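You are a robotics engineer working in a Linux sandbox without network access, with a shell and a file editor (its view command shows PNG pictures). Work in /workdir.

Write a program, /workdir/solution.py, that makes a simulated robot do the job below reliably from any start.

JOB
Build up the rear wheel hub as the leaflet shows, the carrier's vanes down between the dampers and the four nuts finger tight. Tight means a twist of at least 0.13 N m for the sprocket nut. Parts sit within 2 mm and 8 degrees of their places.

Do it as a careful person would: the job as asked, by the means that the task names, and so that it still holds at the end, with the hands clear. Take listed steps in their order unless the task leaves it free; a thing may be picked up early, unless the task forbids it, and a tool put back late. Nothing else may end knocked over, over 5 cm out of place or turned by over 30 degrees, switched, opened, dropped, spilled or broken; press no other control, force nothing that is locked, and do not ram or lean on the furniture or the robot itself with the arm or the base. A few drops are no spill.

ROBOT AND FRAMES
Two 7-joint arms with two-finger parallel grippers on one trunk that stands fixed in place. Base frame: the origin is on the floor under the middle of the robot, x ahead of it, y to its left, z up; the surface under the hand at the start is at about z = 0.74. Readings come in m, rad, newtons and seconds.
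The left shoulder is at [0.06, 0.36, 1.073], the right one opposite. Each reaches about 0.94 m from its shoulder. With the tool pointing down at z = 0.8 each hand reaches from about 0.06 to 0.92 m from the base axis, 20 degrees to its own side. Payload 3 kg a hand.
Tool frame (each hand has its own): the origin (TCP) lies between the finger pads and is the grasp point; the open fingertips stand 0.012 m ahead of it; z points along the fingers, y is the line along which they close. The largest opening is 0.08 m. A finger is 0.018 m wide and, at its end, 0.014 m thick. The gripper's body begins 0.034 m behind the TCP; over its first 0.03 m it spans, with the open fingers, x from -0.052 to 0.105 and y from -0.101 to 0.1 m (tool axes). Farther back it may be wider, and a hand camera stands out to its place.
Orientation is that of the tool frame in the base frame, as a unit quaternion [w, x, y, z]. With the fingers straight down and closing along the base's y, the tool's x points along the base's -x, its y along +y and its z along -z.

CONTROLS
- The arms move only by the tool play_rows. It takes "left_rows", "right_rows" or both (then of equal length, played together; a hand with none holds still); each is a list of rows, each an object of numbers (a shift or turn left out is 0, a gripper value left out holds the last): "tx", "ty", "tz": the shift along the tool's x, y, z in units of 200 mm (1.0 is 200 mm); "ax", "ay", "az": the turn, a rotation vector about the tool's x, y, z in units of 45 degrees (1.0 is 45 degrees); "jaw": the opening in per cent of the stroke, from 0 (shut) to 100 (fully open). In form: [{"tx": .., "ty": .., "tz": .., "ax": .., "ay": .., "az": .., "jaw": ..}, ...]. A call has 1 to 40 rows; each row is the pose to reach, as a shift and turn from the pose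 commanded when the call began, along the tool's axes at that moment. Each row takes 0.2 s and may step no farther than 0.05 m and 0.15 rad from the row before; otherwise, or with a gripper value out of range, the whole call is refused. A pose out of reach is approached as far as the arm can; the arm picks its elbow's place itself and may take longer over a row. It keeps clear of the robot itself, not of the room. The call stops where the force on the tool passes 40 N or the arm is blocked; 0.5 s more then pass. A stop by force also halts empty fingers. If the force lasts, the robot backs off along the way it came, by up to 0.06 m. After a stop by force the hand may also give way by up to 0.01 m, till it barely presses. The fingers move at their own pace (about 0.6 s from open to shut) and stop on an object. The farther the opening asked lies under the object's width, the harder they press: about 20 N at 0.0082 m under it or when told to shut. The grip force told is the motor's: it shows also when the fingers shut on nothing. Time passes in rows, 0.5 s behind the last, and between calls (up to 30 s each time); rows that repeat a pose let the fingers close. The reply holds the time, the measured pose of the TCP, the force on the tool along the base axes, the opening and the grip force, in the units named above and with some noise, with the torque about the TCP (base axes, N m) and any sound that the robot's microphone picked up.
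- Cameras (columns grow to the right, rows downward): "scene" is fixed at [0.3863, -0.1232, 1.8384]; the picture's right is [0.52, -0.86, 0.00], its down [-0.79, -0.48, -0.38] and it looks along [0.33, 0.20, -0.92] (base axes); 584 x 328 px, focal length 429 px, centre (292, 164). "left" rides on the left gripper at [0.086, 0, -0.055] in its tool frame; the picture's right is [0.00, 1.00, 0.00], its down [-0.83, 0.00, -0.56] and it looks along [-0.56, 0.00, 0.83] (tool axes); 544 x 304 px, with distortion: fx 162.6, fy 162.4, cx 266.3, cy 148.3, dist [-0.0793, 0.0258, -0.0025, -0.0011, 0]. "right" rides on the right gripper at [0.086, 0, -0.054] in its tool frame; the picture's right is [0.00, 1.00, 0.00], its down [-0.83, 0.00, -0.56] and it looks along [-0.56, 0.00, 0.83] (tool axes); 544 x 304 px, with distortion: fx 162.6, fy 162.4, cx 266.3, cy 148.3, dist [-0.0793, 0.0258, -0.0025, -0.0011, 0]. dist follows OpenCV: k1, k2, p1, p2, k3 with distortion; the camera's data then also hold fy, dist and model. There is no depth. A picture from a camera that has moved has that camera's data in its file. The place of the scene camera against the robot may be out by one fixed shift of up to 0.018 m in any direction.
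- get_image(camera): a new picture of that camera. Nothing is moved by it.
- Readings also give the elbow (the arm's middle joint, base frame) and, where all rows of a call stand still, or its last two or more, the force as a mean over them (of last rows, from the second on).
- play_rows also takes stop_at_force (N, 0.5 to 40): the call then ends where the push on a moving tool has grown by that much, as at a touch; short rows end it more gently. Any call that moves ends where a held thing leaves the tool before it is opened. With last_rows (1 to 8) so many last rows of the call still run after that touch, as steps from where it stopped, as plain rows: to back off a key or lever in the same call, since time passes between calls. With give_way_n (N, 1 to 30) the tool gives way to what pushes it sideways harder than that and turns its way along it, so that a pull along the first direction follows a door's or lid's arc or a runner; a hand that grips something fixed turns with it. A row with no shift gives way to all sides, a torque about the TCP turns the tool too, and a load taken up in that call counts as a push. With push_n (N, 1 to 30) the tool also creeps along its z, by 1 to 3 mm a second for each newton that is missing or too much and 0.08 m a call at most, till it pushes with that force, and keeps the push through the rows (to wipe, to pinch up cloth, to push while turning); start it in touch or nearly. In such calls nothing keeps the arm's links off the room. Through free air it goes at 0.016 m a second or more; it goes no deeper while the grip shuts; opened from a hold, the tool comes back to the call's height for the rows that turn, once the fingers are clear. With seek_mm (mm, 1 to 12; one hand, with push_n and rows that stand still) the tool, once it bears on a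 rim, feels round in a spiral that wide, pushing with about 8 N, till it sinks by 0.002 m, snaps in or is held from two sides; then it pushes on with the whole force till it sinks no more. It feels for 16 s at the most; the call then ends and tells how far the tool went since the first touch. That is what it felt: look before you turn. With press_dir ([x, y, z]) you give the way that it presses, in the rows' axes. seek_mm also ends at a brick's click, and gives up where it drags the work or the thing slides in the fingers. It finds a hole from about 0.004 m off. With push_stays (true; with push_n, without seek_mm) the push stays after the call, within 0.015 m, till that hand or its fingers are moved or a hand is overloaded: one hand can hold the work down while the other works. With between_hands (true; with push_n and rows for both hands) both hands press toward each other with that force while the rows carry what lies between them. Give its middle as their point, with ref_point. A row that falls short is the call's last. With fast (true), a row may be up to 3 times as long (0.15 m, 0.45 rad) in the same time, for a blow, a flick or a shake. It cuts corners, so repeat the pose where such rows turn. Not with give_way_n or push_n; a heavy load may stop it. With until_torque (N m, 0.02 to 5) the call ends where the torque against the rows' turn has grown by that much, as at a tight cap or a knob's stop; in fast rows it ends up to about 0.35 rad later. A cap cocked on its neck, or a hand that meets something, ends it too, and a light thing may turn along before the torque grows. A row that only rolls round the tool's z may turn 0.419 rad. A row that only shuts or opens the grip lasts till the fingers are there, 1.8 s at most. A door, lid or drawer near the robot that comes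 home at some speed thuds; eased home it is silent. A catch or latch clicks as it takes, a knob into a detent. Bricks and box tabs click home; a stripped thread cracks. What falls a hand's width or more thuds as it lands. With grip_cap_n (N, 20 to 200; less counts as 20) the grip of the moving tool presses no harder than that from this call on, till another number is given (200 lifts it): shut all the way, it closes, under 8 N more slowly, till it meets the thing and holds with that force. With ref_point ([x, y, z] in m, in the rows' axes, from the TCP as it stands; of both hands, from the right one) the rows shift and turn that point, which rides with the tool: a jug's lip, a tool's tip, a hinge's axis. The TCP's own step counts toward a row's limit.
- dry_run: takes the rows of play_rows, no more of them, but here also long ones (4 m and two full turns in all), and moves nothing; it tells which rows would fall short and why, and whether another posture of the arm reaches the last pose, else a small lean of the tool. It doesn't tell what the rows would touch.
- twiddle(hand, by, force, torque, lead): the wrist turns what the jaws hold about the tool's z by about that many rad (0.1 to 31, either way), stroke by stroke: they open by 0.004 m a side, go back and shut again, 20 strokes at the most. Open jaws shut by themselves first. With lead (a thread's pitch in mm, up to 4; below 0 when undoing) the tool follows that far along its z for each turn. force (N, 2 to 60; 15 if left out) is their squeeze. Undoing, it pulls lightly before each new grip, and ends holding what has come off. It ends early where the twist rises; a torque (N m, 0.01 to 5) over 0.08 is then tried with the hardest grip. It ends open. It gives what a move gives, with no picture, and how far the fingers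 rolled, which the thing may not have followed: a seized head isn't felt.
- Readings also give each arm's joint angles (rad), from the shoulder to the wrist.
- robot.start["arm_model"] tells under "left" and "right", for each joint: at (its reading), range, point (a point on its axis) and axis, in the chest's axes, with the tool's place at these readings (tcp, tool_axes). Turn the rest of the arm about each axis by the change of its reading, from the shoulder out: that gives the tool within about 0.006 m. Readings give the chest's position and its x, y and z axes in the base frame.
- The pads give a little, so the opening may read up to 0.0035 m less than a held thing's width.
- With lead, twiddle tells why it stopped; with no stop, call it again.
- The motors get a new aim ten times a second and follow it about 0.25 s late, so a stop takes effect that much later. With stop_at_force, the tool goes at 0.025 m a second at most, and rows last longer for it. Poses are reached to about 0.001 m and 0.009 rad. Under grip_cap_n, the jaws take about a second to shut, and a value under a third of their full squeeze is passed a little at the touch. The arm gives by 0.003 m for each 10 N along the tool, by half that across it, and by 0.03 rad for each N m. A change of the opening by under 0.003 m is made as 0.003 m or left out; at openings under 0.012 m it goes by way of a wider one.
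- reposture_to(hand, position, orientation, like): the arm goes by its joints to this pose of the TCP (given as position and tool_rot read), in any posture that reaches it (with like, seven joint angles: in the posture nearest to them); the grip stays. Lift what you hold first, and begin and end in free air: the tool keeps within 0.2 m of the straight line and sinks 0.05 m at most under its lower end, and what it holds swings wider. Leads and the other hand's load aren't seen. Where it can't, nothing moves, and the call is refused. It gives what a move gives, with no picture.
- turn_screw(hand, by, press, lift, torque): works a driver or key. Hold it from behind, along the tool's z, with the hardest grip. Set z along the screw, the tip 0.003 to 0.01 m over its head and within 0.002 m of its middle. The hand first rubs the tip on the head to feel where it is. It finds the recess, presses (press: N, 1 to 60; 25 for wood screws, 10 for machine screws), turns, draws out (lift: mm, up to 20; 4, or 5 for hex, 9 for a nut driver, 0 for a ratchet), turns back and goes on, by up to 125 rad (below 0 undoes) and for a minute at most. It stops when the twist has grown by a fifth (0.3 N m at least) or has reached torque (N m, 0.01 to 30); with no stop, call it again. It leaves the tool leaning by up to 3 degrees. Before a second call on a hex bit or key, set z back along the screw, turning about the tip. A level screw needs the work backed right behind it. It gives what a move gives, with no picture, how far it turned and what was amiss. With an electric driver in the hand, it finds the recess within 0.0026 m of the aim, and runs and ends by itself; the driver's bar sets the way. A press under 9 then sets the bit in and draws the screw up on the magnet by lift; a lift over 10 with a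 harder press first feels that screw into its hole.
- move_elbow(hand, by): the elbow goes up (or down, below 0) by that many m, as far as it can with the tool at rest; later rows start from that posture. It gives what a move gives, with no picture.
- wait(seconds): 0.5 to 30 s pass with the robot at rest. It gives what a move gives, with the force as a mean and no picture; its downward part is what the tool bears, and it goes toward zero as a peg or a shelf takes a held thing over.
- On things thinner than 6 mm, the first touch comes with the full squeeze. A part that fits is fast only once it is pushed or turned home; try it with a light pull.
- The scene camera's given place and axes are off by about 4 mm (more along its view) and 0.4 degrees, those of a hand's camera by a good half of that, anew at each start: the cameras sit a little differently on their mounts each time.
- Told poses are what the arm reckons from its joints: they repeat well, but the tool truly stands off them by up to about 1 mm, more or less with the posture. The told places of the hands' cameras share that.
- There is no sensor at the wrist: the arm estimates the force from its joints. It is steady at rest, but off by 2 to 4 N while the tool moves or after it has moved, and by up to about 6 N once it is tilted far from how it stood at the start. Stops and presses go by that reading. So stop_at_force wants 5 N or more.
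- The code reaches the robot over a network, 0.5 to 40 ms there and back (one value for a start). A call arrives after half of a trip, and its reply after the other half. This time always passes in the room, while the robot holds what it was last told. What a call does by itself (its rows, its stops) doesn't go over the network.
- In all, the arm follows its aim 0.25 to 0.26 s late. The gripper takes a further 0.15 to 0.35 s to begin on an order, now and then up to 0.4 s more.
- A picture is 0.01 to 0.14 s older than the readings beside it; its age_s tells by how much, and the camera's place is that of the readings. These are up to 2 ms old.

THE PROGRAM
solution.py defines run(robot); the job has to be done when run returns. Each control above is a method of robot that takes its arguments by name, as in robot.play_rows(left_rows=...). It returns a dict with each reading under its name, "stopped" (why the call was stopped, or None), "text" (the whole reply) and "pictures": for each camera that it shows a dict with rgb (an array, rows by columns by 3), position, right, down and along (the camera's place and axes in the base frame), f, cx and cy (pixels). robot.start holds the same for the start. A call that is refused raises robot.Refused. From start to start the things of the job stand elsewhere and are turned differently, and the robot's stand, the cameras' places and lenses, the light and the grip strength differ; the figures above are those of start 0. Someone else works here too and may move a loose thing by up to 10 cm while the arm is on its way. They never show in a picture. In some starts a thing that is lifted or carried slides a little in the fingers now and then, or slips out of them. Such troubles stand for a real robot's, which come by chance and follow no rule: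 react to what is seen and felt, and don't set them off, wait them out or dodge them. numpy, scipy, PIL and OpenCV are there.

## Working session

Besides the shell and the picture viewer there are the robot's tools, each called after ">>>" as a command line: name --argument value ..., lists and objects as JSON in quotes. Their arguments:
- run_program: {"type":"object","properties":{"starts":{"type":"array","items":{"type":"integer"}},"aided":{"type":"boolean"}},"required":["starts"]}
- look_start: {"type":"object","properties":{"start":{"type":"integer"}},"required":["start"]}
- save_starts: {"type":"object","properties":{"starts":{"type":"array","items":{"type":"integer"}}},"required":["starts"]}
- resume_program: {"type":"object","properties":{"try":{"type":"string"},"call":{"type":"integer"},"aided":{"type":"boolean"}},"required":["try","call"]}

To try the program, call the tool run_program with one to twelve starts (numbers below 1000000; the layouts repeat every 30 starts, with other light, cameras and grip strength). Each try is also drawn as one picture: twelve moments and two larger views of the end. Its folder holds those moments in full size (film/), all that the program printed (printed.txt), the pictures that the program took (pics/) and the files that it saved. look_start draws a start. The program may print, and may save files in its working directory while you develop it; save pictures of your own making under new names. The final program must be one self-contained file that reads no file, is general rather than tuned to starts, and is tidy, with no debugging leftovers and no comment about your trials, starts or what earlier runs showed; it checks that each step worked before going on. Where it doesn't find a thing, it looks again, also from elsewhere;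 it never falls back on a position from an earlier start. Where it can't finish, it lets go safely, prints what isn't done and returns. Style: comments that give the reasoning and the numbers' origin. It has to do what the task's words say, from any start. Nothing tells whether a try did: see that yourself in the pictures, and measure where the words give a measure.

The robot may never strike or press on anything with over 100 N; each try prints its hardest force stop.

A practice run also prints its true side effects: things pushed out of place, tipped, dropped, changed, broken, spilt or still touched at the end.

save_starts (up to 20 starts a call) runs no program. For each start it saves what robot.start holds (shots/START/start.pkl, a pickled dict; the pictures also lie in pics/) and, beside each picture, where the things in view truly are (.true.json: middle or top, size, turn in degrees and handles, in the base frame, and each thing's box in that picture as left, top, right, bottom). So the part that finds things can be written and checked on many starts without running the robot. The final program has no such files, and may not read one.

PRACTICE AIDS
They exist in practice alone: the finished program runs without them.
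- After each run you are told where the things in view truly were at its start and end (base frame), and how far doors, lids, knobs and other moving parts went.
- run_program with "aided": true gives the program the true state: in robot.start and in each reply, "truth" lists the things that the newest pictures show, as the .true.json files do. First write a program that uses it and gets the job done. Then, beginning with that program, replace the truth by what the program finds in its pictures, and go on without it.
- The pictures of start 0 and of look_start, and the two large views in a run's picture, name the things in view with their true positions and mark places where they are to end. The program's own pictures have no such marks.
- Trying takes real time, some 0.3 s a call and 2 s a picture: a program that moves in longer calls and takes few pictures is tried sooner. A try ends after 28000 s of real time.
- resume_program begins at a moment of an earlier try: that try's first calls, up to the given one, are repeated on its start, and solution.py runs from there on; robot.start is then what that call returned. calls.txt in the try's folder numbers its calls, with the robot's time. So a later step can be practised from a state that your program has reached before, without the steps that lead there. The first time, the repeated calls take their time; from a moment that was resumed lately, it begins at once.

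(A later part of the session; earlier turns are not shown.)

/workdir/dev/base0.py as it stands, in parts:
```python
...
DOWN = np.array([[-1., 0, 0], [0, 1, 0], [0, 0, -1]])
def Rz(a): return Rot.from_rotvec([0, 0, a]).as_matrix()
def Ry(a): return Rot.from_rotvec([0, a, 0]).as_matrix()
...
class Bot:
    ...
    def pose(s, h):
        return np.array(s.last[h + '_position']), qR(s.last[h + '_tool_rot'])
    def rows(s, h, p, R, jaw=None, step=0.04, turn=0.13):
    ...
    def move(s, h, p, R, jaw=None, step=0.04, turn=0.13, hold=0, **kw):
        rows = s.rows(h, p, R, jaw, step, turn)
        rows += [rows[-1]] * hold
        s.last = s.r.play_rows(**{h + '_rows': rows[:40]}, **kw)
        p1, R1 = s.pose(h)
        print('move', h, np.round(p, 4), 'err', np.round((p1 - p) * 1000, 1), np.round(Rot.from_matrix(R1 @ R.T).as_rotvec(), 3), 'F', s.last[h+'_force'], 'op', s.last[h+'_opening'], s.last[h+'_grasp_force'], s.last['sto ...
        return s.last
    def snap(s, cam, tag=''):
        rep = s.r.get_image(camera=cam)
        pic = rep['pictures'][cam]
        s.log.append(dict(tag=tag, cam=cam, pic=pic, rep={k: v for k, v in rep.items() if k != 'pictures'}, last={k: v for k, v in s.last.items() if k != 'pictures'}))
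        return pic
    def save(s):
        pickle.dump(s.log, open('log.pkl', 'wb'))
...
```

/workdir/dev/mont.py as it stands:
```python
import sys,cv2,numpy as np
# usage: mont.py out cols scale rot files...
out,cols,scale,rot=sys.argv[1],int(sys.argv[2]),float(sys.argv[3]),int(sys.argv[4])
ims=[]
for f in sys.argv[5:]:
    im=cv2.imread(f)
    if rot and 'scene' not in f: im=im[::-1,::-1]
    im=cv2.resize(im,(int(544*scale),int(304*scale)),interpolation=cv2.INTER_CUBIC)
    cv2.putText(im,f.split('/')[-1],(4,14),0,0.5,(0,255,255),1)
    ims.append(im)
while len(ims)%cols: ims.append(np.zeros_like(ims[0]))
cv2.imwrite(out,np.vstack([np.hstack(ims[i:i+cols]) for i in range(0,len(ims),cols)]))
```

View /workdir/tmp/a.png

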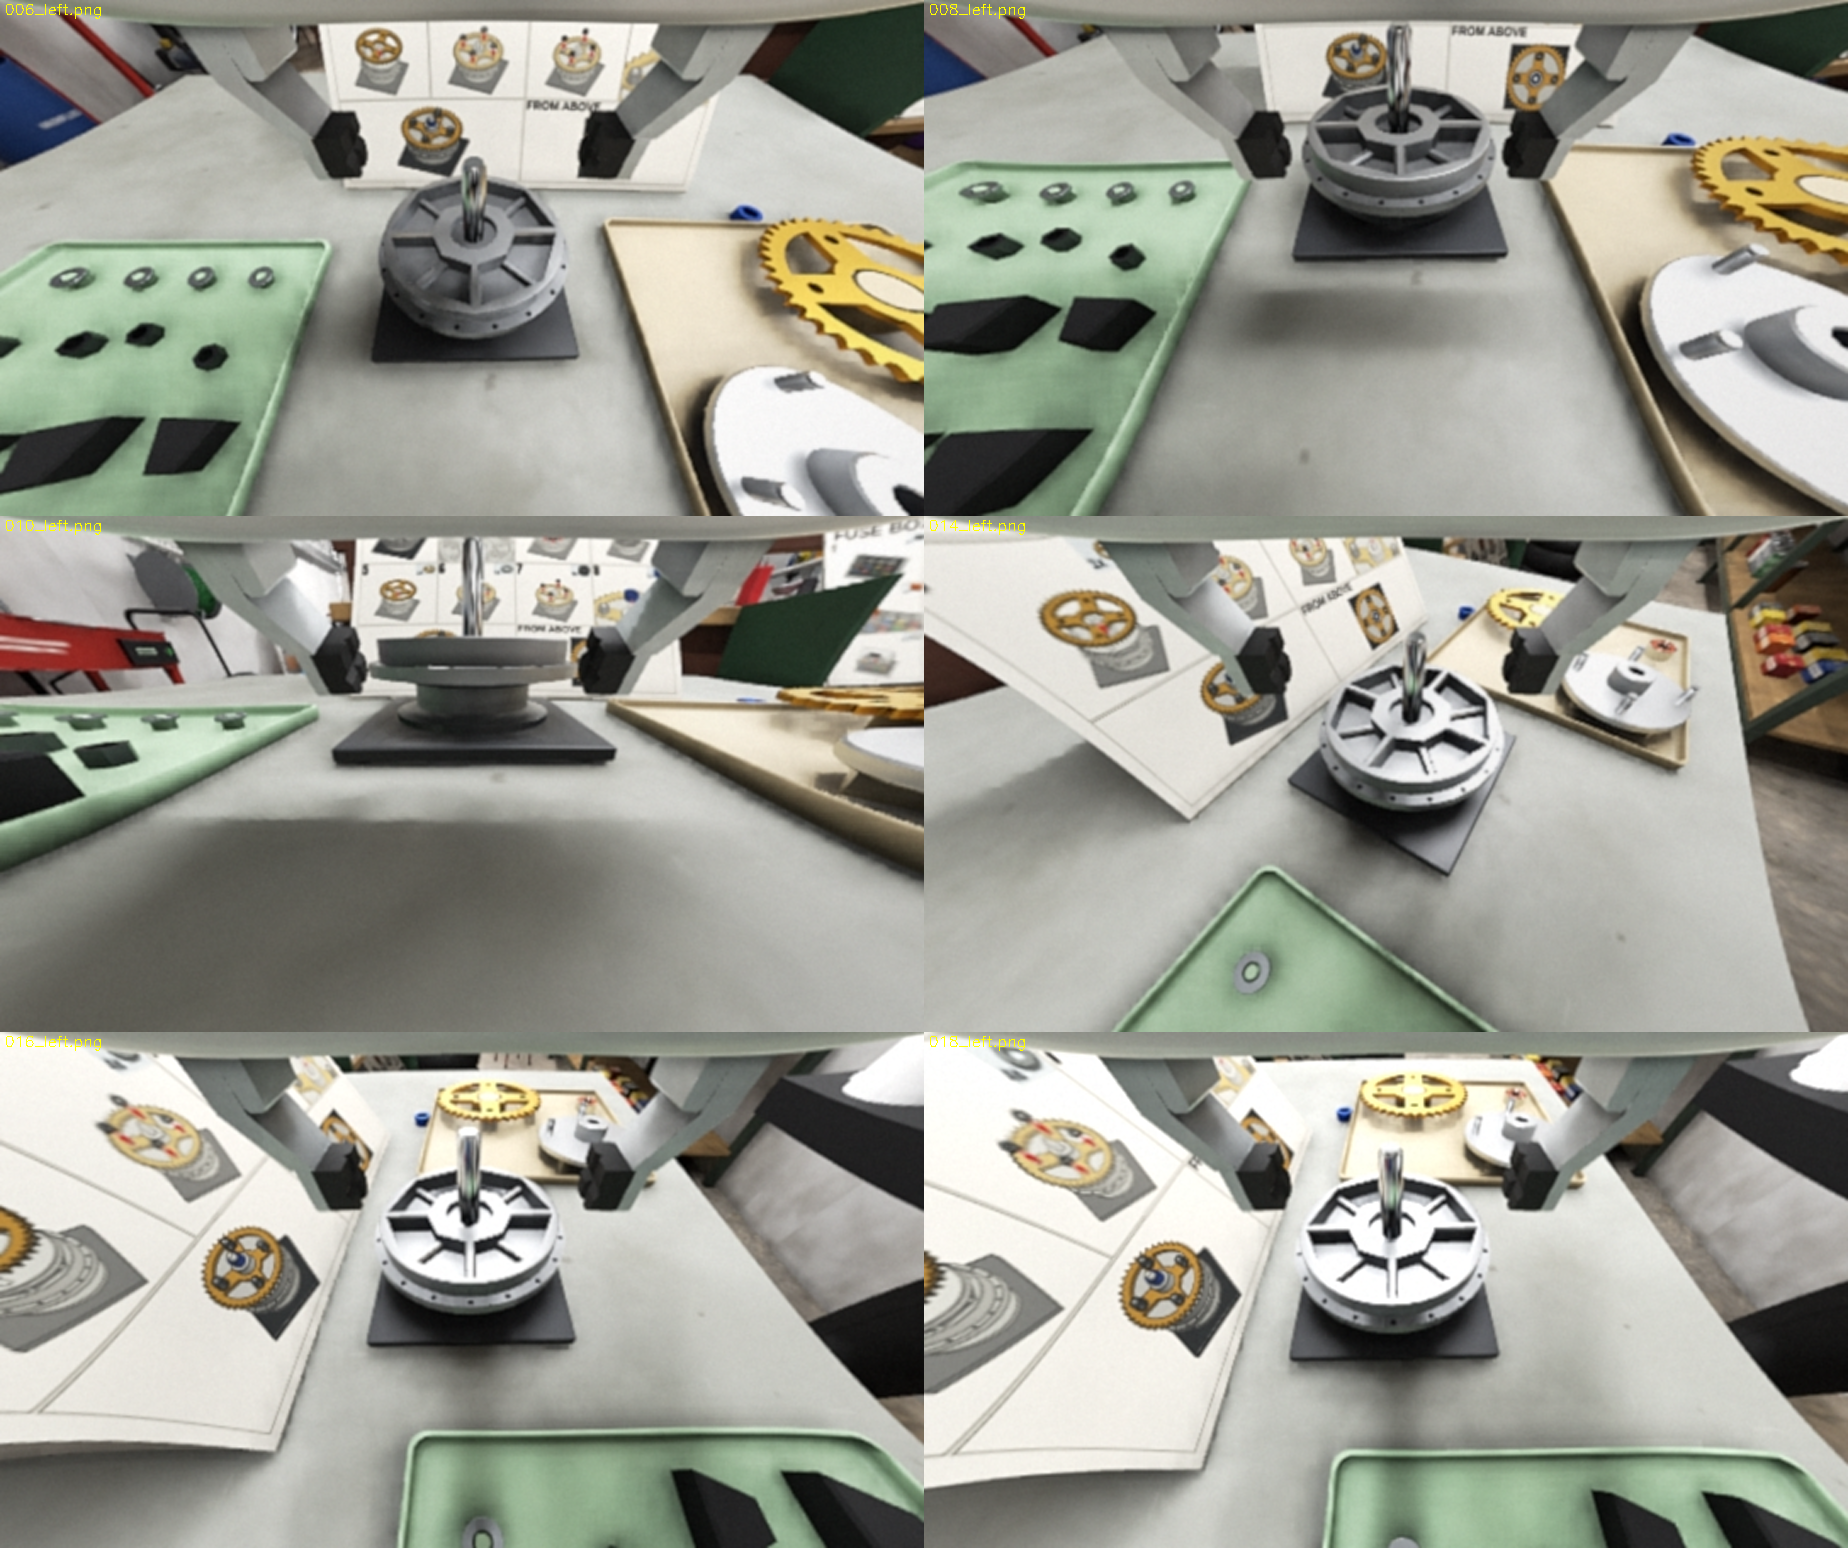

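View /workdir/tmp/b.png

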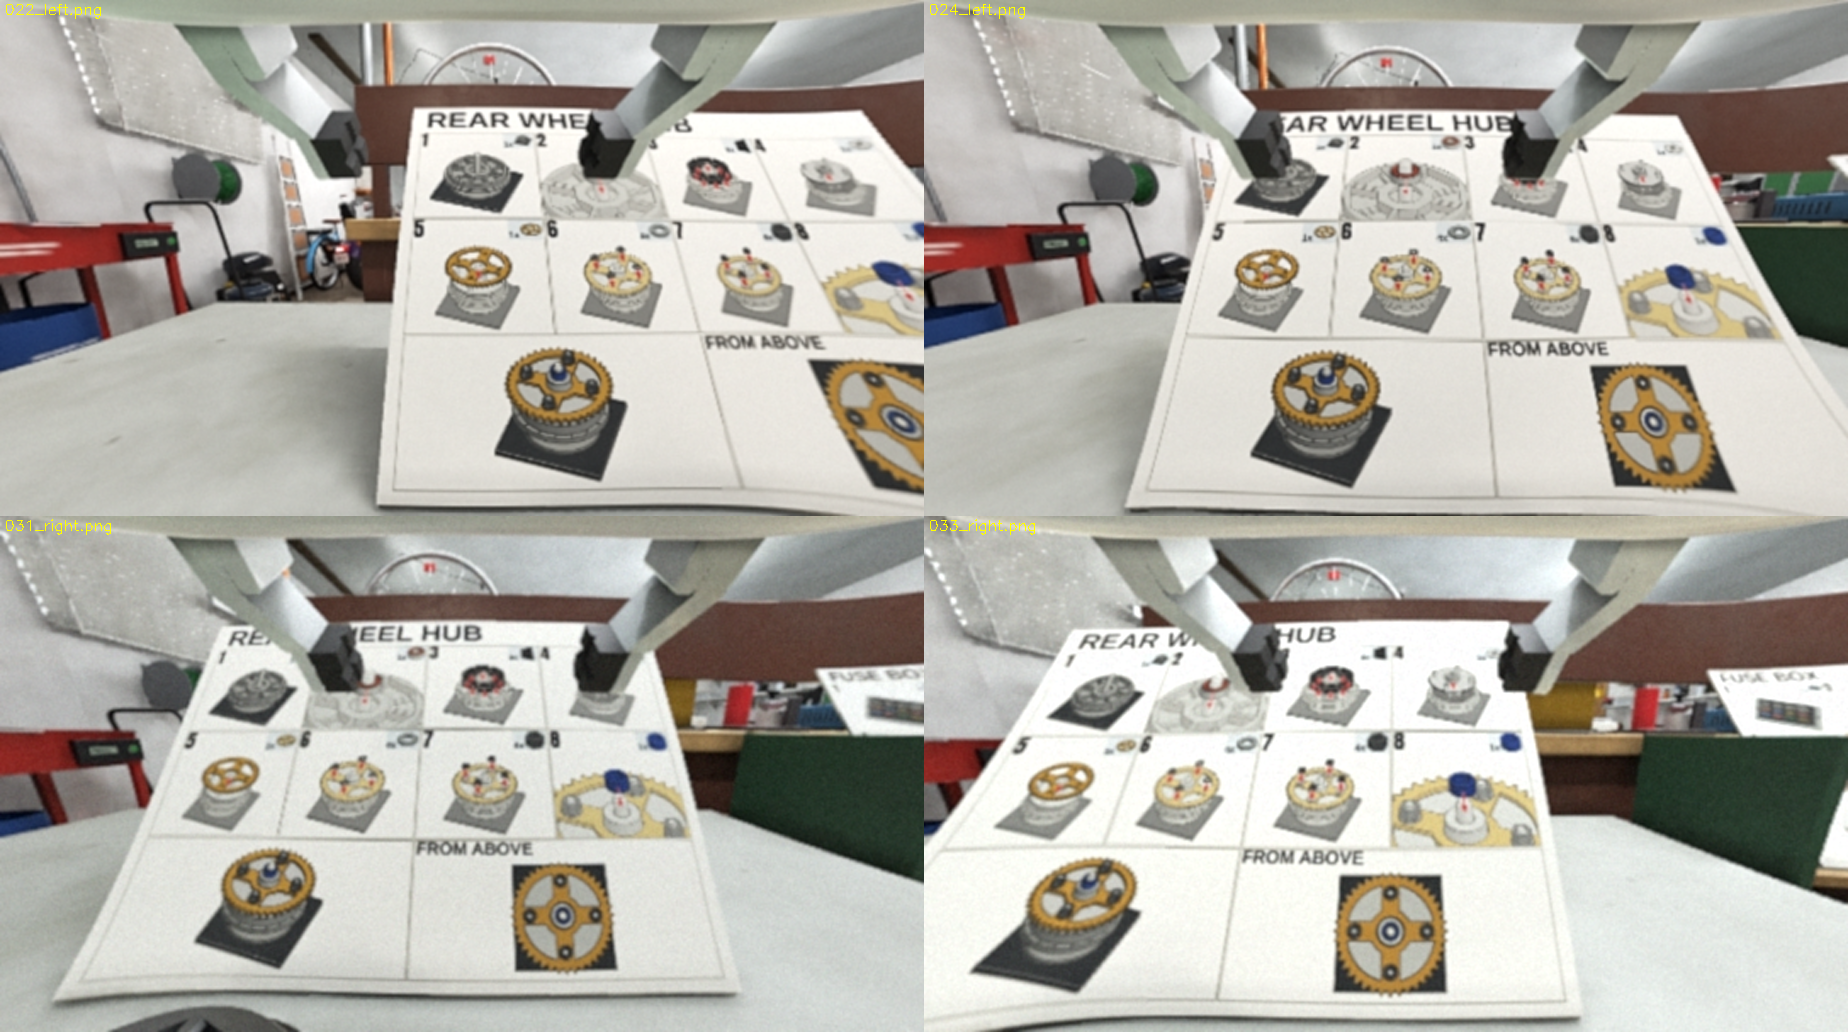

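```bash
cd /workdir; cat > dev/vis.py <<'EOF'
import pickle, json, numpy as np, cv2
from scipy.spatial.transform import Rotation as Rot
def qR(q): return Rot.from_quat([q[1], q[2], q[3], q[0]]).as_matrix()
def loadpic(f):
    d=json.load(open(f.replace('.png','.json')))
    d={k:(np.array(v) if isinstance(v,list) else v) for k,v in d.items()}
    d['rgb']=cv2.imread(f)[:,:,::-1].copy()
    return d
def proj(c,P):
    P=np.asarray(P,float); d=P-c['position']
    z=d@c['along']; z=np.where(z>1e-4,z,np.nan); x=d@c['right']/z; y=d@c['down']/z
    if 'dist' in c:
        k1,k2,p1,p2,k3=c['dist']; r2=x*x+y*y; r2=np.where(r2<6,r2,np.nan); g=1+k1*r2+k2*r2*r2+k3*r2**3
        x,y=x*g+2*p1*x*y+p2*(r2+2*x*x), y*g+p1*(r2+2*y*y)+2*p2*x*y
    return np.stack([c['cx']+c['f']*x,c['cy']+c.get('fy',c['f'])*y],-1)
def ray(c,uv):
    uv=np.asarray(uv,float)
    K=np.array([[c['f'],0,c['cx']],[0,c.get('fy',c['f']),c['cy']],[0,0,1]])
    n=cv2.undistortPointsIter(uv.reshape(-1,1,2),K,np.array(c.get('dist',[0,0,0,0,0]),float),None,None,(3,50,1e-8)).reshape(uv.shape)
    return n[...,:1]*c['right']+n[...,1:]*c['down']+c['along']
def atz(c,uv,z):
    r=ray(c,uv); return c['position']+r*((z-c['position'][2])/r[...,2:])
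def sample(c,P):
    uv=np.nan_to_num(proj(c,P),nan=-10).astype(np.float32)
    return cv2.remap(c['rgb'],uv[...,0],uv[...,1],cv2.INTER_CUBIC)
def plane(c,o,u,v,half,res):
    n=int(2*half/res); t=(np.arange(n)-(n-1)/2)*res
    P=np.array(o)+t[None,:,None]*np.array(u)+t[:,None,None]*np.array(v)
    return sample(c,P)
def top(c,o,half,res): return plane(c,o,[0,-1,0],[-1,0,0],half,res)
def grid(im,res,step=0.01):
    im=im.copy(); n=im.shape[0]; o=im.copy()
    k=int(n*res/2/step)
    for i in range(-k,k+1):
        p=int(round((n-1)/2+i*step/res)); col=(255,0,0) if i==0 else (0,200,255)
        cv2.line(o,(p,0),(p,n),col,1); cv2.line(o,(0,p),(n,p),col,1)
    return cv2.addWeighted(im,0.7,o,0.3,0)
def tile(ims,cols):
    ims=list(ims)
    while len(ims)%cols: ims.append(np.zeros_like(ims[0]))
    return np.vstack([np.hstack(ims[i:i+cols]) for i in range(0,len(ims),cols)])
def show(f,im): cv2.imwrite(f,im[:,:,::-1])
EOF
cat dev/base0.py > solution.py; cat >> solution.py <<'EOF'
def run(robot):
    b = Bot(robot)
    b.move('right', [0.5, -0.3, 1.0], DOWN)
    H = np.array([0.833, 0.059, 0.852])
    R = Rz(-0.37) @ Ry(-0.3) @ DOWN
    b.move('left', [0.70, 0.10, 0.98], DOWN)
    b.move('left', H - 0.06 * R[:, 2], R, hold=1)
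    b.snap('left')
    b.move('left', H, R, hold=1, stop_at_force=8)
    b.snap('left')
    b.move('left', H, R, jaw=0, hold=4)
    print(robot.wait(seconds=1)['text'])
    b.snap('left')
    for dz in (0.003, 0.006, 0.009, 0.012, 0.015):
        b.move('left', H + [0, 0, dz], R, hold=3)
    r = robot.wait(seconds=1); print(r['text'])
    b.snap('left'); print(b.log[-1]['rep']['truth'][0])
    b.move('left', H, R, hold=3)
    for dx in (0.003, 0.006, 0.01, 0.015, 0.02, 0.03, 0.05):
        b.move('left', H + [-dx, 0, 0], R, hold=3)
        b.snap('left'); print(b.log[-1]['rep']['truth'][0])
    b.save()
EOF
```

```text
(no output)
```

>>> run_program --starts '[0]' --aided true

```text
start 0: the program ran to its end; ended at 32 s after 31 calls; force stops 1, the hardest at 40 N; side effects: none; picture: runs/006_start0/film.png
truly, at the start (base frame, m): rear wheel hub middle [0.833, 0.059, 0.803], turned -89.0 degrees; wheel bearing middle [0.635, -0.308, 0.751], turned -4.0 degrees; rubber damper middle [0.627, 0.447, 0.756], turned 0.0 degrees; rubber damper middle [0.627, 0.379, 0.756], turned -6.0 degrees; rubber damper middle [0.627, 0.311, 0.756], turned 7.0 degrees; rubber damper middle [0.627, 0.243, 0.756], turned -2.0 degrees; rubber damper middle [0.695, 0.447, 0.756], turned 0.0 degrees; rubber damper middle [0.695, 0.379, 0.756], turned -6.0 degrees; rubber damper middle [0.695, 0.311, 0.756], turned 7.0 degrees; rubber damper middle [0.695, 0.243, 0.756], turned -2.0 degrees; sprocket carrier middle [0.676, -0.152, 0.767], turned -90.0 degrees; gold sprocket middle [0.805, -0.284, 0.767], turned -90.0 degrees; steel washer middle [0.825, 0.435, 0.753], turned -90.0 degrees; steel washer middle [0.825, 0.375, 0.753], turned -90.0 degrees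; steel washer middle [0.825, 0.315, 0.753], turned -90.0 degrees; steel washer middle [0.825, 0.255, 0.753], turned -90.0 degrees
truly, at the end (base frame, m): rear wheel hub middle [0.825, 0.049, 0.803], turned -87.0 degrees; wheel bearing middle [0.635, -0.308, 0.751], turned -4.0 degrees; rubber damper middle [0.627, 0.447, 0.756], turned 0.0 degrees; rubber damper middle [0.627, 0.379, 0.756], turned -6.0 degrees; rubber damper middle [0.627, 0.311, 0.756], turned 7.0 degrees; rubber damper middle [0.627, 0.243, 0.756], turned -2.0 degrees; rubber damper middle [0.695, 0.447, 0.756], turned 0.0 degrees; rubber damper middle [0.695, 0.379, 0.756], turned -6.0 degrees; rubber damper middle [0.695, 0.311, 0.756], turned 7.0 degrees; rubber damper middle [0.695, 0.243, 0.756], turned -2.0 degrees; sprocket carrier middle [0.676, -0.152, 0.767], turned -90.0 degrees; gold sprocket middle [0.805, -0.284, 0.767], turned -90.0 degrees; steel washer middle [0.825, 0.435, 0.753], turned -90.0 degrees; steel washer middle [0.825, 0.375, 0.753], turned -90.0 degrees; steel washer middle [0.825, 0.315, 0.753], turned -90.0 degrees; steel washer middle [0.825, 0.255, 0.753], turned -90.0 degrees
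 1.0729]
chest axes: [[1.0, 0.0, -0.0003], [0.0, 1.0, -0.0003], [0.0003, 0.0003, 1.0]]
{'name': 'rear wheel hub', 'centre': [0.834, 0.063, 0.803], 'size': [0.16, 0.16, 0.126], 'yaw': -90.0, 'tilt': 0, 'foot_top_z': [0.74, 0.866]}
move left [0.833 0.059 0.852] err [ 1.8  2.9 14.5] [ 0.006 -0.013  0.007] F [-1.8, 17.1, 6.6] op 0.0149 20.1 None pics [] t 23.1
move left [0.83  0.059 0.852] err [ 5.5  2.7 13.1] [ 0.004 -0.019  0.011] F [-4.3, 1.3, -5.3] op 0.0149 20.1 stopped in row 2 (left hand): the force on the tool passed its limit at 40 N (the readings are from after the stop); the commanded pose is now the measured one pics [] t 23.9
{'name': 'rear wheel hub', 'centre': [0.834, 0.063, 0.803], 'size': [0.16, 0.16, 0.126], 'yaw': -90.0, 'tilt': 0, 'foot_top_z': [0.74, 0.866]}
move left [0.827 0.059 0.852] err [ 7.5  3.  12.9] [-0.003 -0.028  0.008] F [12.8, 3.8, 7.7] op 0.0146 19.5 None pics [] t 25.3
{'name': 'rear wheel hub', 'centre': [0.834, 0.063, 0.803], 'size': [0.16, 0.16, 0.126], 'yaw': -90.0, 'tilt': 0, 'foot_top_z': [0.74, 0.866]}
move left [0.823 0.059 0.852] err [1.8 6.  2.6] [0.002 0.001 0.006] F [10.8, 14.0, 12.6] op 0.0149 20.2 None pics [] t 26.6
{'name': 'rear wheel hub', 'centre': [0.833, 0.063, 0.803], 'size': [0.16, 0.16, 0.126], 'yaw': -90.0, 'tilt': 0, 'foot_top_z': [0.74, 0.866]}
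move left [0.818 0.059 0.852] err [ 0.9  3.9 -2.9] [ 0.004 -0.001  0.004] F [12.4, 19.8, 9.7] op 0.0146 19.8 None pics [] t 28.0
{'name': 'rear wheel hub', 'centre': [0.831, 0.06, 0.803], 'size': [0.16, 0.16, 0.126], 'yaw': -89.0, 'tilt': 0, 'foot_top_z': [0.74, 0.866]}
move left [0.813 0.059 0.852] err [-8.6 -7.1 -4.4] [ 0.007  0.017 -0.002] F [-5.0, 0.9, -3.8] op 0.0 15.5 stopped in row 4 (left hand): the held thing left the tool; the commanded pose is now the measured one pics [] t 29.6
{'name': 'rear wheel hub', 'centre': [0.825, 0.049, 0.803], 'size': [0.16, 0.16, 0.126], 'yaw': -87.0, 'tilt': 0, 'foot_top_z': [0.74, 0.866]}
move left [0.803 0.059 0.852] err [ 0.1 -0.7 -0.8] [ 0.002  0.003 -0.004] F [-0.4, -1.8, 0.9] op 0.0 15.7 None pics [] t 31.0
{'name': 'rear wheel hub', 'centre': [0.825, 0.049, 0.803], 'size': [0.16, 0.16, 0.126], 'yaw': -87.0, 'tilt': 0, 'foot_top_z': [0.74, 0.866]}
move left [0.783 0.059 0.852] err [-0.1  0.8 -0.4] [-0.005 -0.002 -0.003] F [-0.8, -1.1, 2.0] op 0.0 15.9 None pics [] t 32.4
{'name': 'rear wheel hub', 'centre': [0.825, 0.049, 0.803], 'size': [0.16, 0.16, 0.126], 'yaw': -87.0, 'tilt': 0, 'foot_top_z': [0.74, 0.866]}
```

```bash
cd /workdir; grep -E "^move|^\{|left_force|left_wrist" runs/006_start0/printed.txt | cut -c1-330; P=runs/006_start0/pics; F=($(ls $P/*.png | grep -v 000_)); python3 dev/mont.py tmp/a.png 2 1.5 1 ${F[@]:0:4}
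```

```text
move right [ 0.5 -0.3  1. ] err [-0.2  0.   0.1] [ 0.     0.    -0.002] F [-0.9, -1.0, 0.8] op 0.0799 0.1 None pics [] t 2.7
move left [0.7  0.1  0.98] err [-0.1  0.9  0.3] [ 0.002  0.006 -0.002] F [-0.5, -0.8, -0.1] op 0.0799 0.0 None pics [] t 5.2
move left [0.8165 0.0654 0.9093] err [ 0.9 -0.1 -0. ] [ 0.001 -0.009  0.002] F [0.0, -1.7, 1.3] op 0.0799 0.1 None pics [] t 6.8
move left [0.833 0.059 0.852] err [-0.3  0.   0.9] [-0.005  0.001  0.001] F [1.0, -0.5, 0.3] op 0.0799 0.2 None pics [] t 9.9
move left [0.833 0.059 0.852] err [-0.5 -0.9 -0.2] [0.002 0.006 0.002] F [-0.8, -2.7, 0.4] op 0.0149 20.1 None pics [] t 12.0
left_force: [-0.8, -2.7, 0.4]
left_wrist_torque: [0.13, 0.29, -0.14]
move left [0.833 0.059 0.855] err [-0.5 -0.9 -3.2] [-0.001  0.     0.002] F [-0.5, -4.9, -3.3] op 0.0149 20.3 None pics [] t 14.9
move left [0.833 0.059 0.858] err [-0.5 -0.9 -6.2] [-0.001  0.002  0.002] F [0.3, -6.5, -12.9] op 0.0149 20.1 None pics [] t 16.2
move left [0.833 0.059 0.861] err [0.7 3.3 2.3] [ 0.002  0.001 -0.004] F [-2.8, -0.9, -13.1] op 0.0149 19.9 None pics [] t 17.5
move left [0.833 0.059 0.864] err [1.6 3.1 2.6] [-0.001 -0.002 -0.   ] F [-0.7, 4.5, -11.8] op 0.0146 19.9 None pics [] t 18.8
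move left [0.833 0.059 0.867] err [ 1.6  3.  -0.3] [-0.002 -0.002  0.002] F [-0.2, 9.7, -11.6] op 0.0146 19.7 None pics [] t 20.2
left_force: [-0.2, 9.7, -11.6]
left_wrist_torque: [0.06, 0.29, -0.13]
{'name': 'rear wheel hub', 'centre': [0.834, 0.063, 0.803], 'size': [0.16, 0.16, 0.126], 'yaw': -90.0, 'tilt': 0, 'foot_top_z': [0.74, 0.866]}
move left [0.833 0.059 0.852] err [ 1.8  2.9 14.5] [ 0.006 -0.013  0.007] F [-1.8, 17.1, 6.6] op 0.0149 20.1 None pics [] t 23.1
move left [0.83  0.059 0.852] err [ 5.5  2.7 13.1] [ 0.004 -0.019  0.011] F [-4.3, 1.3, -5.3] op 0.0149 20.1 stopped in row 2 (left hand): the force on the tool passed its limit at 40 N (the readings are from after the stop); the commanded pose is now the measured one pics [] t 23.9
{'name': 'rear wheel hub', 'centre': [0.834, 0.063, 0.803], 'size': [0.16, 0.16, 0.126], 'yaw': -90.0, 'tilt': 0, 'foot_top_z': [0.74, 0.866]}
move left [0.827 0.059 0.852] err [ 7.5  3.  12.9] [-0.003 -0.028  0.008] F [12.8, 3.8, 7.7] op 0.0146 19.5 None pics [] t 25.3
{'name': 'rear wheel hub', 'centre': [0.834, 0.063, 0.803], 'size': [0.16, 0.16, 0.126], 'yaw': -90.0, 'tilt': 0, 'foot_top_z': [0.74, 0.866]}
move left [0.823 0.059 0.852] err [1.8 6.  2.6] [0.002 0.001 0.006] F [10.8, 14.0, 12.6] op 0.0149 20.2 None pics [] t 26.6
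{'name': 'rear wheel hub', 'centre': [0.833, 0.063, 0.803], 'size': [0.16, 0.16, 0.126], 'yaw': -90.0, 'tilt': 0, 'foot_top_z': [0.74, 0.866]}
move left [0.818 0.059 0.852] err [ 0.9  3.9 -2.9] [ 0.004 -0.001  0.004] F [12.4, 19.8, 9.7] op 0.0146 19.8 None pics [] t 28.0
{'name': 'rear wheel hub', 'centre': [0.831, 0.06, 0.803], 'size': [0.16, 0.16, 0.126], 'yaw': -89.0, 'tilt': 0, 'foot_top_z': [0.74, 0.866]}
move left [0.813 0.059 0.852] err [-8.6 -7.1 -4.4] [ 0.007  0.017 -0.002] F [-5.0, 0.9, -3.8] op 0.0 15.5 stopped in row 4 (left hand): the held thing left the tool; the commanded pose is now the measured one pics [] t 29.6
{'name': 'rear wheel hub', 'centre': [0.825, 0.049, 0.803], 'size': [0.16, 0.16, 0.126], 'yaw': -87.0, 'tilt': 0, 'foot_top_z': [0.74, 0.866]}
move left [0.803 0.059 0.852] err [ 0.1 -0.7 -0.8] [ 0.002  0.003 -0.004] F [-0.4, -1.8, 0.9] op 0.0 15.7 None pics [] t 31.0
{'name': 'rear wheel hub', 'centre': [0.825, 0.049, 0.803], 'size': [0.16, 0.16, 0.126], 'yaw': -87.0, 'tilt': 0, 'foot_top_z': [0.74, 0.866]}
move left [0.783 0.059 0.852] err [-0.1  0.8 -0.4] [-0.005 -0.002 -0.003] F [-0.8, -1.1, 2.0] op 0.0 15.9 None pics [] t 32.4
{'name': 'rear wheel hub', 'centre': [0.825, 0.049, 0.803], 'size': [0.16, 0.16, 0.126], 'yaw': -87.0, 'tilt': 0, 'foot_top_z': [0.74, 0.866]}
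```

View /workdir/tmp/a.png

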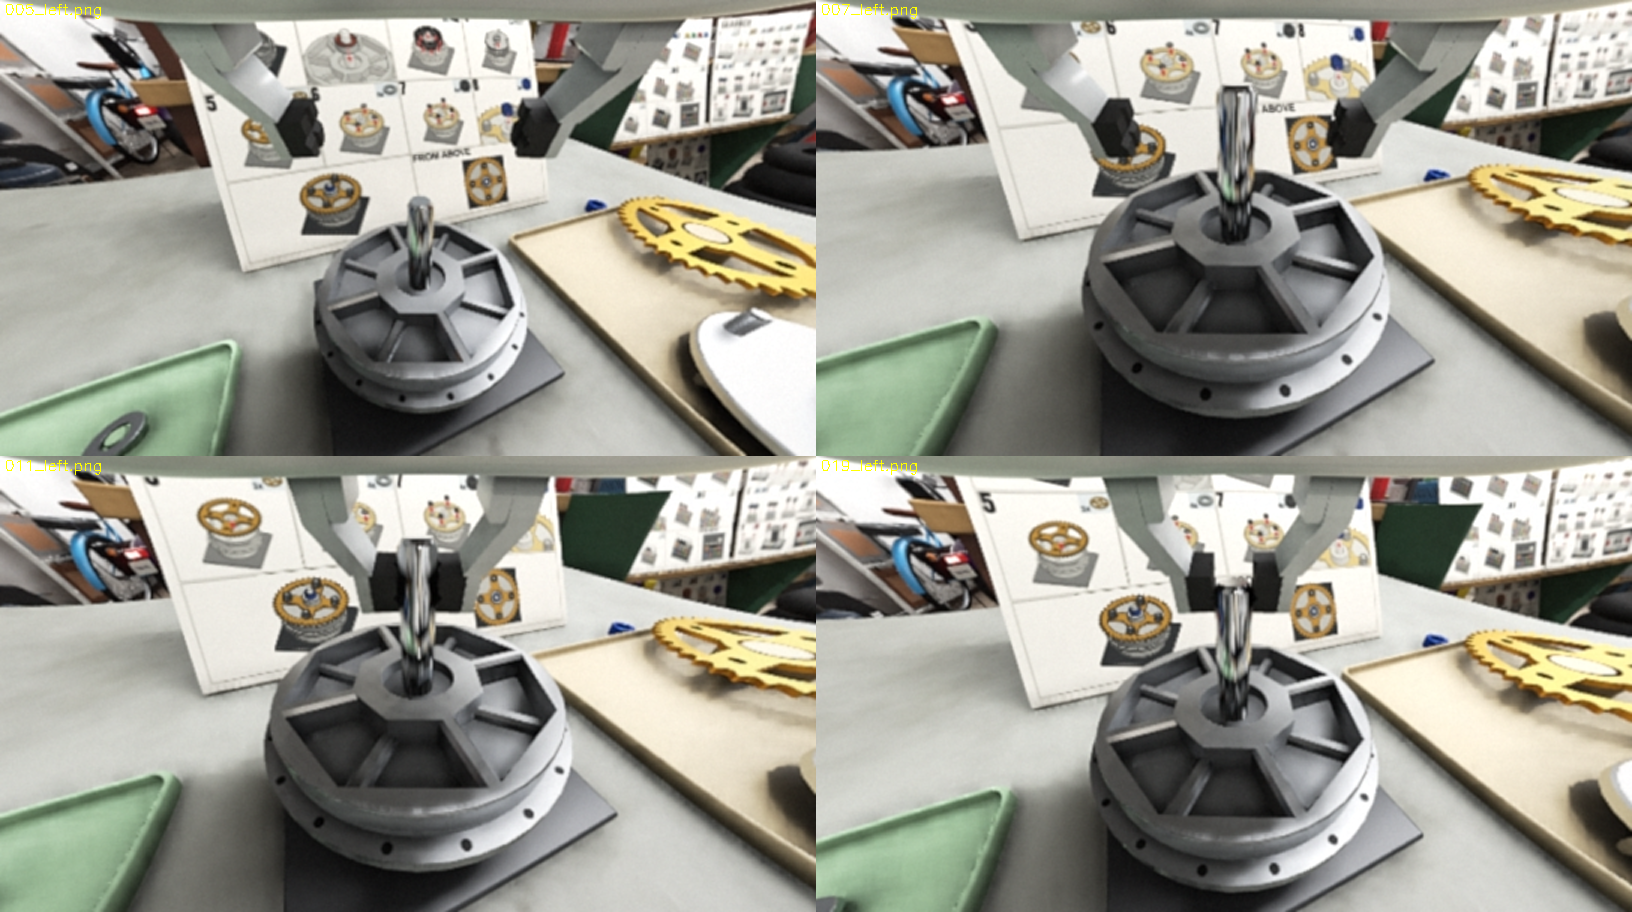

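```bash
cd /workdir; cat > dev/t2.py <<'EOF'
import sys; sys.path.insert(0,'dev')
from vis import *
fs=['runs/006_start0/pics/005_left.png','runs/006_start0/pics/007_left.png','runs/005_start0/pics/006_left.png','runs/005_start0/pics/018_left.png']
cs=[loadpic(f) for f in fs]
z=float(sys.argv[1])
show('tmp/a.png',tile([grid(top(c,[0.833,0.059,z],0.09,0.0002),0.0002) for c in cs],2))
EOF
python3 dev/t2.py 0.806
```

```text
(no output)
```

View /workdir/tmp/a.png

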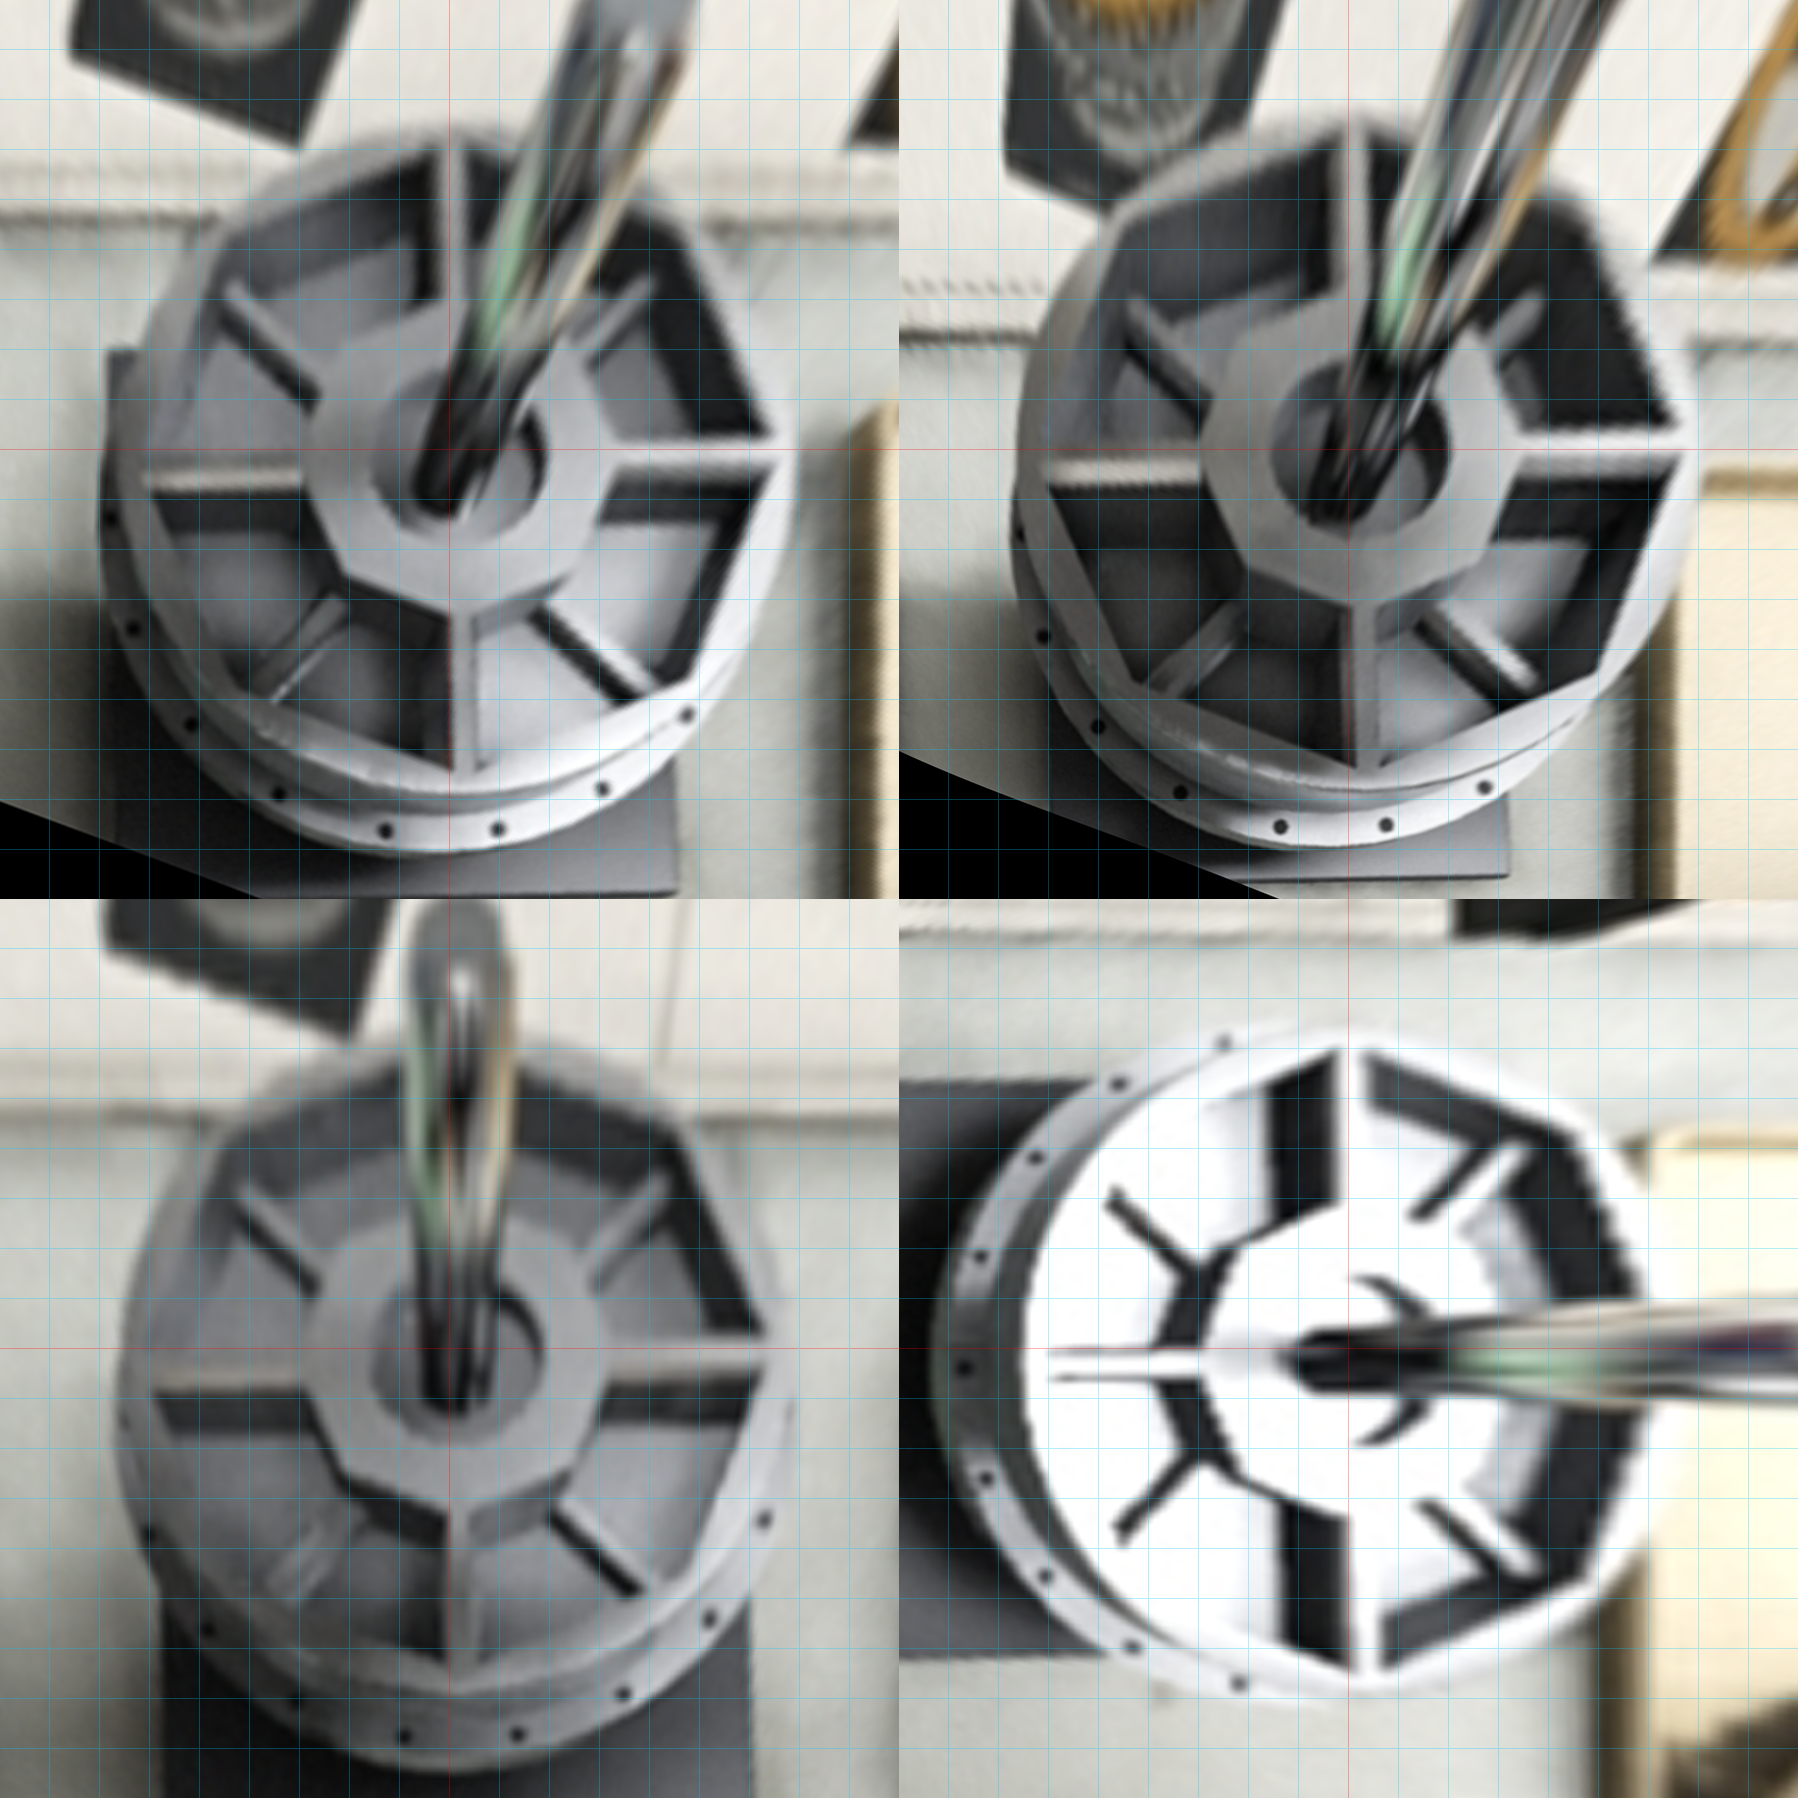

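```bash
cd /workdir; cat > dev/base1.py <<'EOF'
import math, pickle, time
import numpy as np, cv2
from scipy.spatial.transform import Rotation as Rot

def qR(q):
    return Rot.from_quat([q[1], q[2], q[3], q[0]]).as_matrix()
DOWN = np.array([[-1., 0, 0], [0, 1, 0], [0, 0, -1]])
def Rz(a): return Rot.from_rotvec([0, 0, a]).as_matrix()
def Ry(a): return Rot.from_rotvec([0, a, 0]).as_matrix()
def Rx(a): return Rot.from_rotvec([a, 0, 0]).as_matrix()
def att(yaw, tilt=0): return Rz(yaw) @ Ry(-tilt) @ DOWN
def yaw_of(R): return math.atan2(-R[0, 1], R[1, 1])
class Bot:
    def __init__(s, robot):
        s.r = robot; s.last = robot.start; s.log = []
        s.cmd = {}
        s.yaw = {}
        for h in ('left', 'right'):
            s.cmd[h] = s.pose(h)
            q = s.last[h + '_joint angles']
            est = (q[6] - q[0] - q[2]) if h == 'left' else (q[0] + q[2] - q[6])
            y = yaw_of(s.cmd[h][1]); s.yaw[h] = y + 2 * math.pi * round((est - y) / 2 / math.pi)
    def pose(s, h):
        return np.array(s.last[h + '_position']), qR(s.last[h + '_tool_rot'])
    def play(s, h, poses, jaw=None, quiet=False, **kw):
        while poses:
            part, poses = poses[:40], poses[40:]
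            p0, R0 = s.cmd[h]
            rows = []
            for p, R in part:
                t = R0.T @ (p - p0) / 0.2; a = Rot.from_matrix(R0.T @ R).as_rotvec() / (math.pi / 4)
                row = dict(zip(('tx', 'ty', 'tz', 'ax', 'ay', 'az'), map(float, [*t, *a])))
                if jaw is not None: row['jaw'] = float(jaw / 0.08 * 100)
                rows.append(row)
            s.last = s.r.play_rows(**{h + '_rows': rows}, **kw)
            p1, R1 = s.pose(h)
            far = np.linalg.norm(p1 - p) > 0.004
            s.cmd[h] = (p1, R1) if (s.last['stopped'] or 'push_n' in kw or 'give_way_n' in kw) else (p, R)
            if not quiet: print('mv', h[0], np.round(p, 4), 'err', np.round((p1 - p) * 1000, 1), np.round(Rot.from_matrix(R1 @ R.T).as_rotvec(), 3), 'F', s.last[h+'_force'], 'op', s.last[h+'_opening'], s.last[h+'_grasp_force'], s.last['stopped'], 'q7', s.last[h+'_joint angles'][6], 't', s.last['clock'])
            extra = [l for l in s.last['text'].split('\n') if not l.startswith(('left', 'right', 'chest', 'clock'))]
            if extra: print('   EXTRA', extra)
            if s.last['stopped']: break
        return s.last
    def move(s, h, p, yaw=None, tilt=None, jaw=None, step=0.04, turn=0.13, hold=1, **kw):
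        p0, R0 = s.cmd[h]; p = np.array(p, float)
        y0 = yaw_of(R0); y0 += 2 * math.pi * round((s.yaw[h] - y0) / 2 / math.pi)
        T0 = Rz(-y0) @ R0
        if yaw is None: yaw = y0
        T1 = T0 if tilt is None else att(0, tilt)
        rv = Rot.from_matrix(T1 @ T0.T).as_rotvec()
        n = max(1, math.ceil(np.linalg.norm(p - p0) / step), math.ceil(math.hypot(np.linalg.norm(rv), yaw - y0) / turn))
        poses = [(p0 + (p - p0) * i / n, Rz(y0 + (yaw - y0) * i / n) @ Rot.from_rotvec(rv * i / n).as_matrix() @ T0) for i in range(1, n + 1)]
        poses += [poses[-1]] * hold
        s.yaw[h] = yaw
        m = max(1, int(2.9 / max(abs(yaw - y0) / n, 1e-6)))
        for i in range(0, len(poses), m):
            r = s.play(h, poses[i:i + m], jaw, **kw)
            if r['stopped']: break
        return r
    def by(s, h, d, **kw):
        return s.move(h, s.cmd[h][0] + np.array(d), **kw)
    def jaw(s, h, w, **kw):
        return s.play(h, [s.cmd[h]], w, **kw)
    def snap(s, cam, tag=''):
        rep = s.r.get_image(camera=cam)
        pic = rep['pictures'][cam]
        s.truth = rep.get('truth')
        s.log.append(dict(tag=tag, cam=cam, pic=pic, truth=s.truth, last={k: v for k, v in s.last.items() if k != 'pictures'}))
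        return pic
    def true(s, name):
        return [t for t in s.truth if name in t['name']]
    def save(s):
        pickle.dump(s.log, open('log.pkl', 'wb'))
EOF
cat dev/base1.py > solution.py; cat >> solution.py <<'EOF'
def run(robot):
    b = Bot(robot)
    try:
        body(b, robot)
    finally:
        b.save()
def body(b, robot):
    b.move('right', [0.5, -0.3, 1.0], 0, 0)
    H = np.array([0.833, 0.0585, 0.815]); a = math.radians(1)
    G = H - 0.046 * np.array([math.cos(a), math.sin(a), 0])
    b.move('left', [0.70, 0.10, 0.95], 0, 0)
    b.move('left', G + [0, 0, 0.03], a, 0.35, jaw=0.016)
    b.snap('left', 'pre')
    b.move('left', G + [0, 0, -0.008], stop_at_force=8)
    b.snap('left', 'in')
    b.jaw('left', 0)
    for i in range(12):
        b.by('left', [-0.003, 0, 0], hold=2)
    b.snap('left', 'pulled'); print(b.true('hub'))
    b.by('left', [-0.13, 0, 0], step=0.005, hold=2)
    b.snap('left', 'pulled'); print(b.true('hub'))
    b.by('left', [0.004, 0, 0], hold=2)
    b.jaw('left', 0.014)
    b.by('left', [0, 0, 0.04], stop_at_force=10)
    b.snap('left', 'out'); print(b.true('hub'))
EOF
```

```text
(no output)
```

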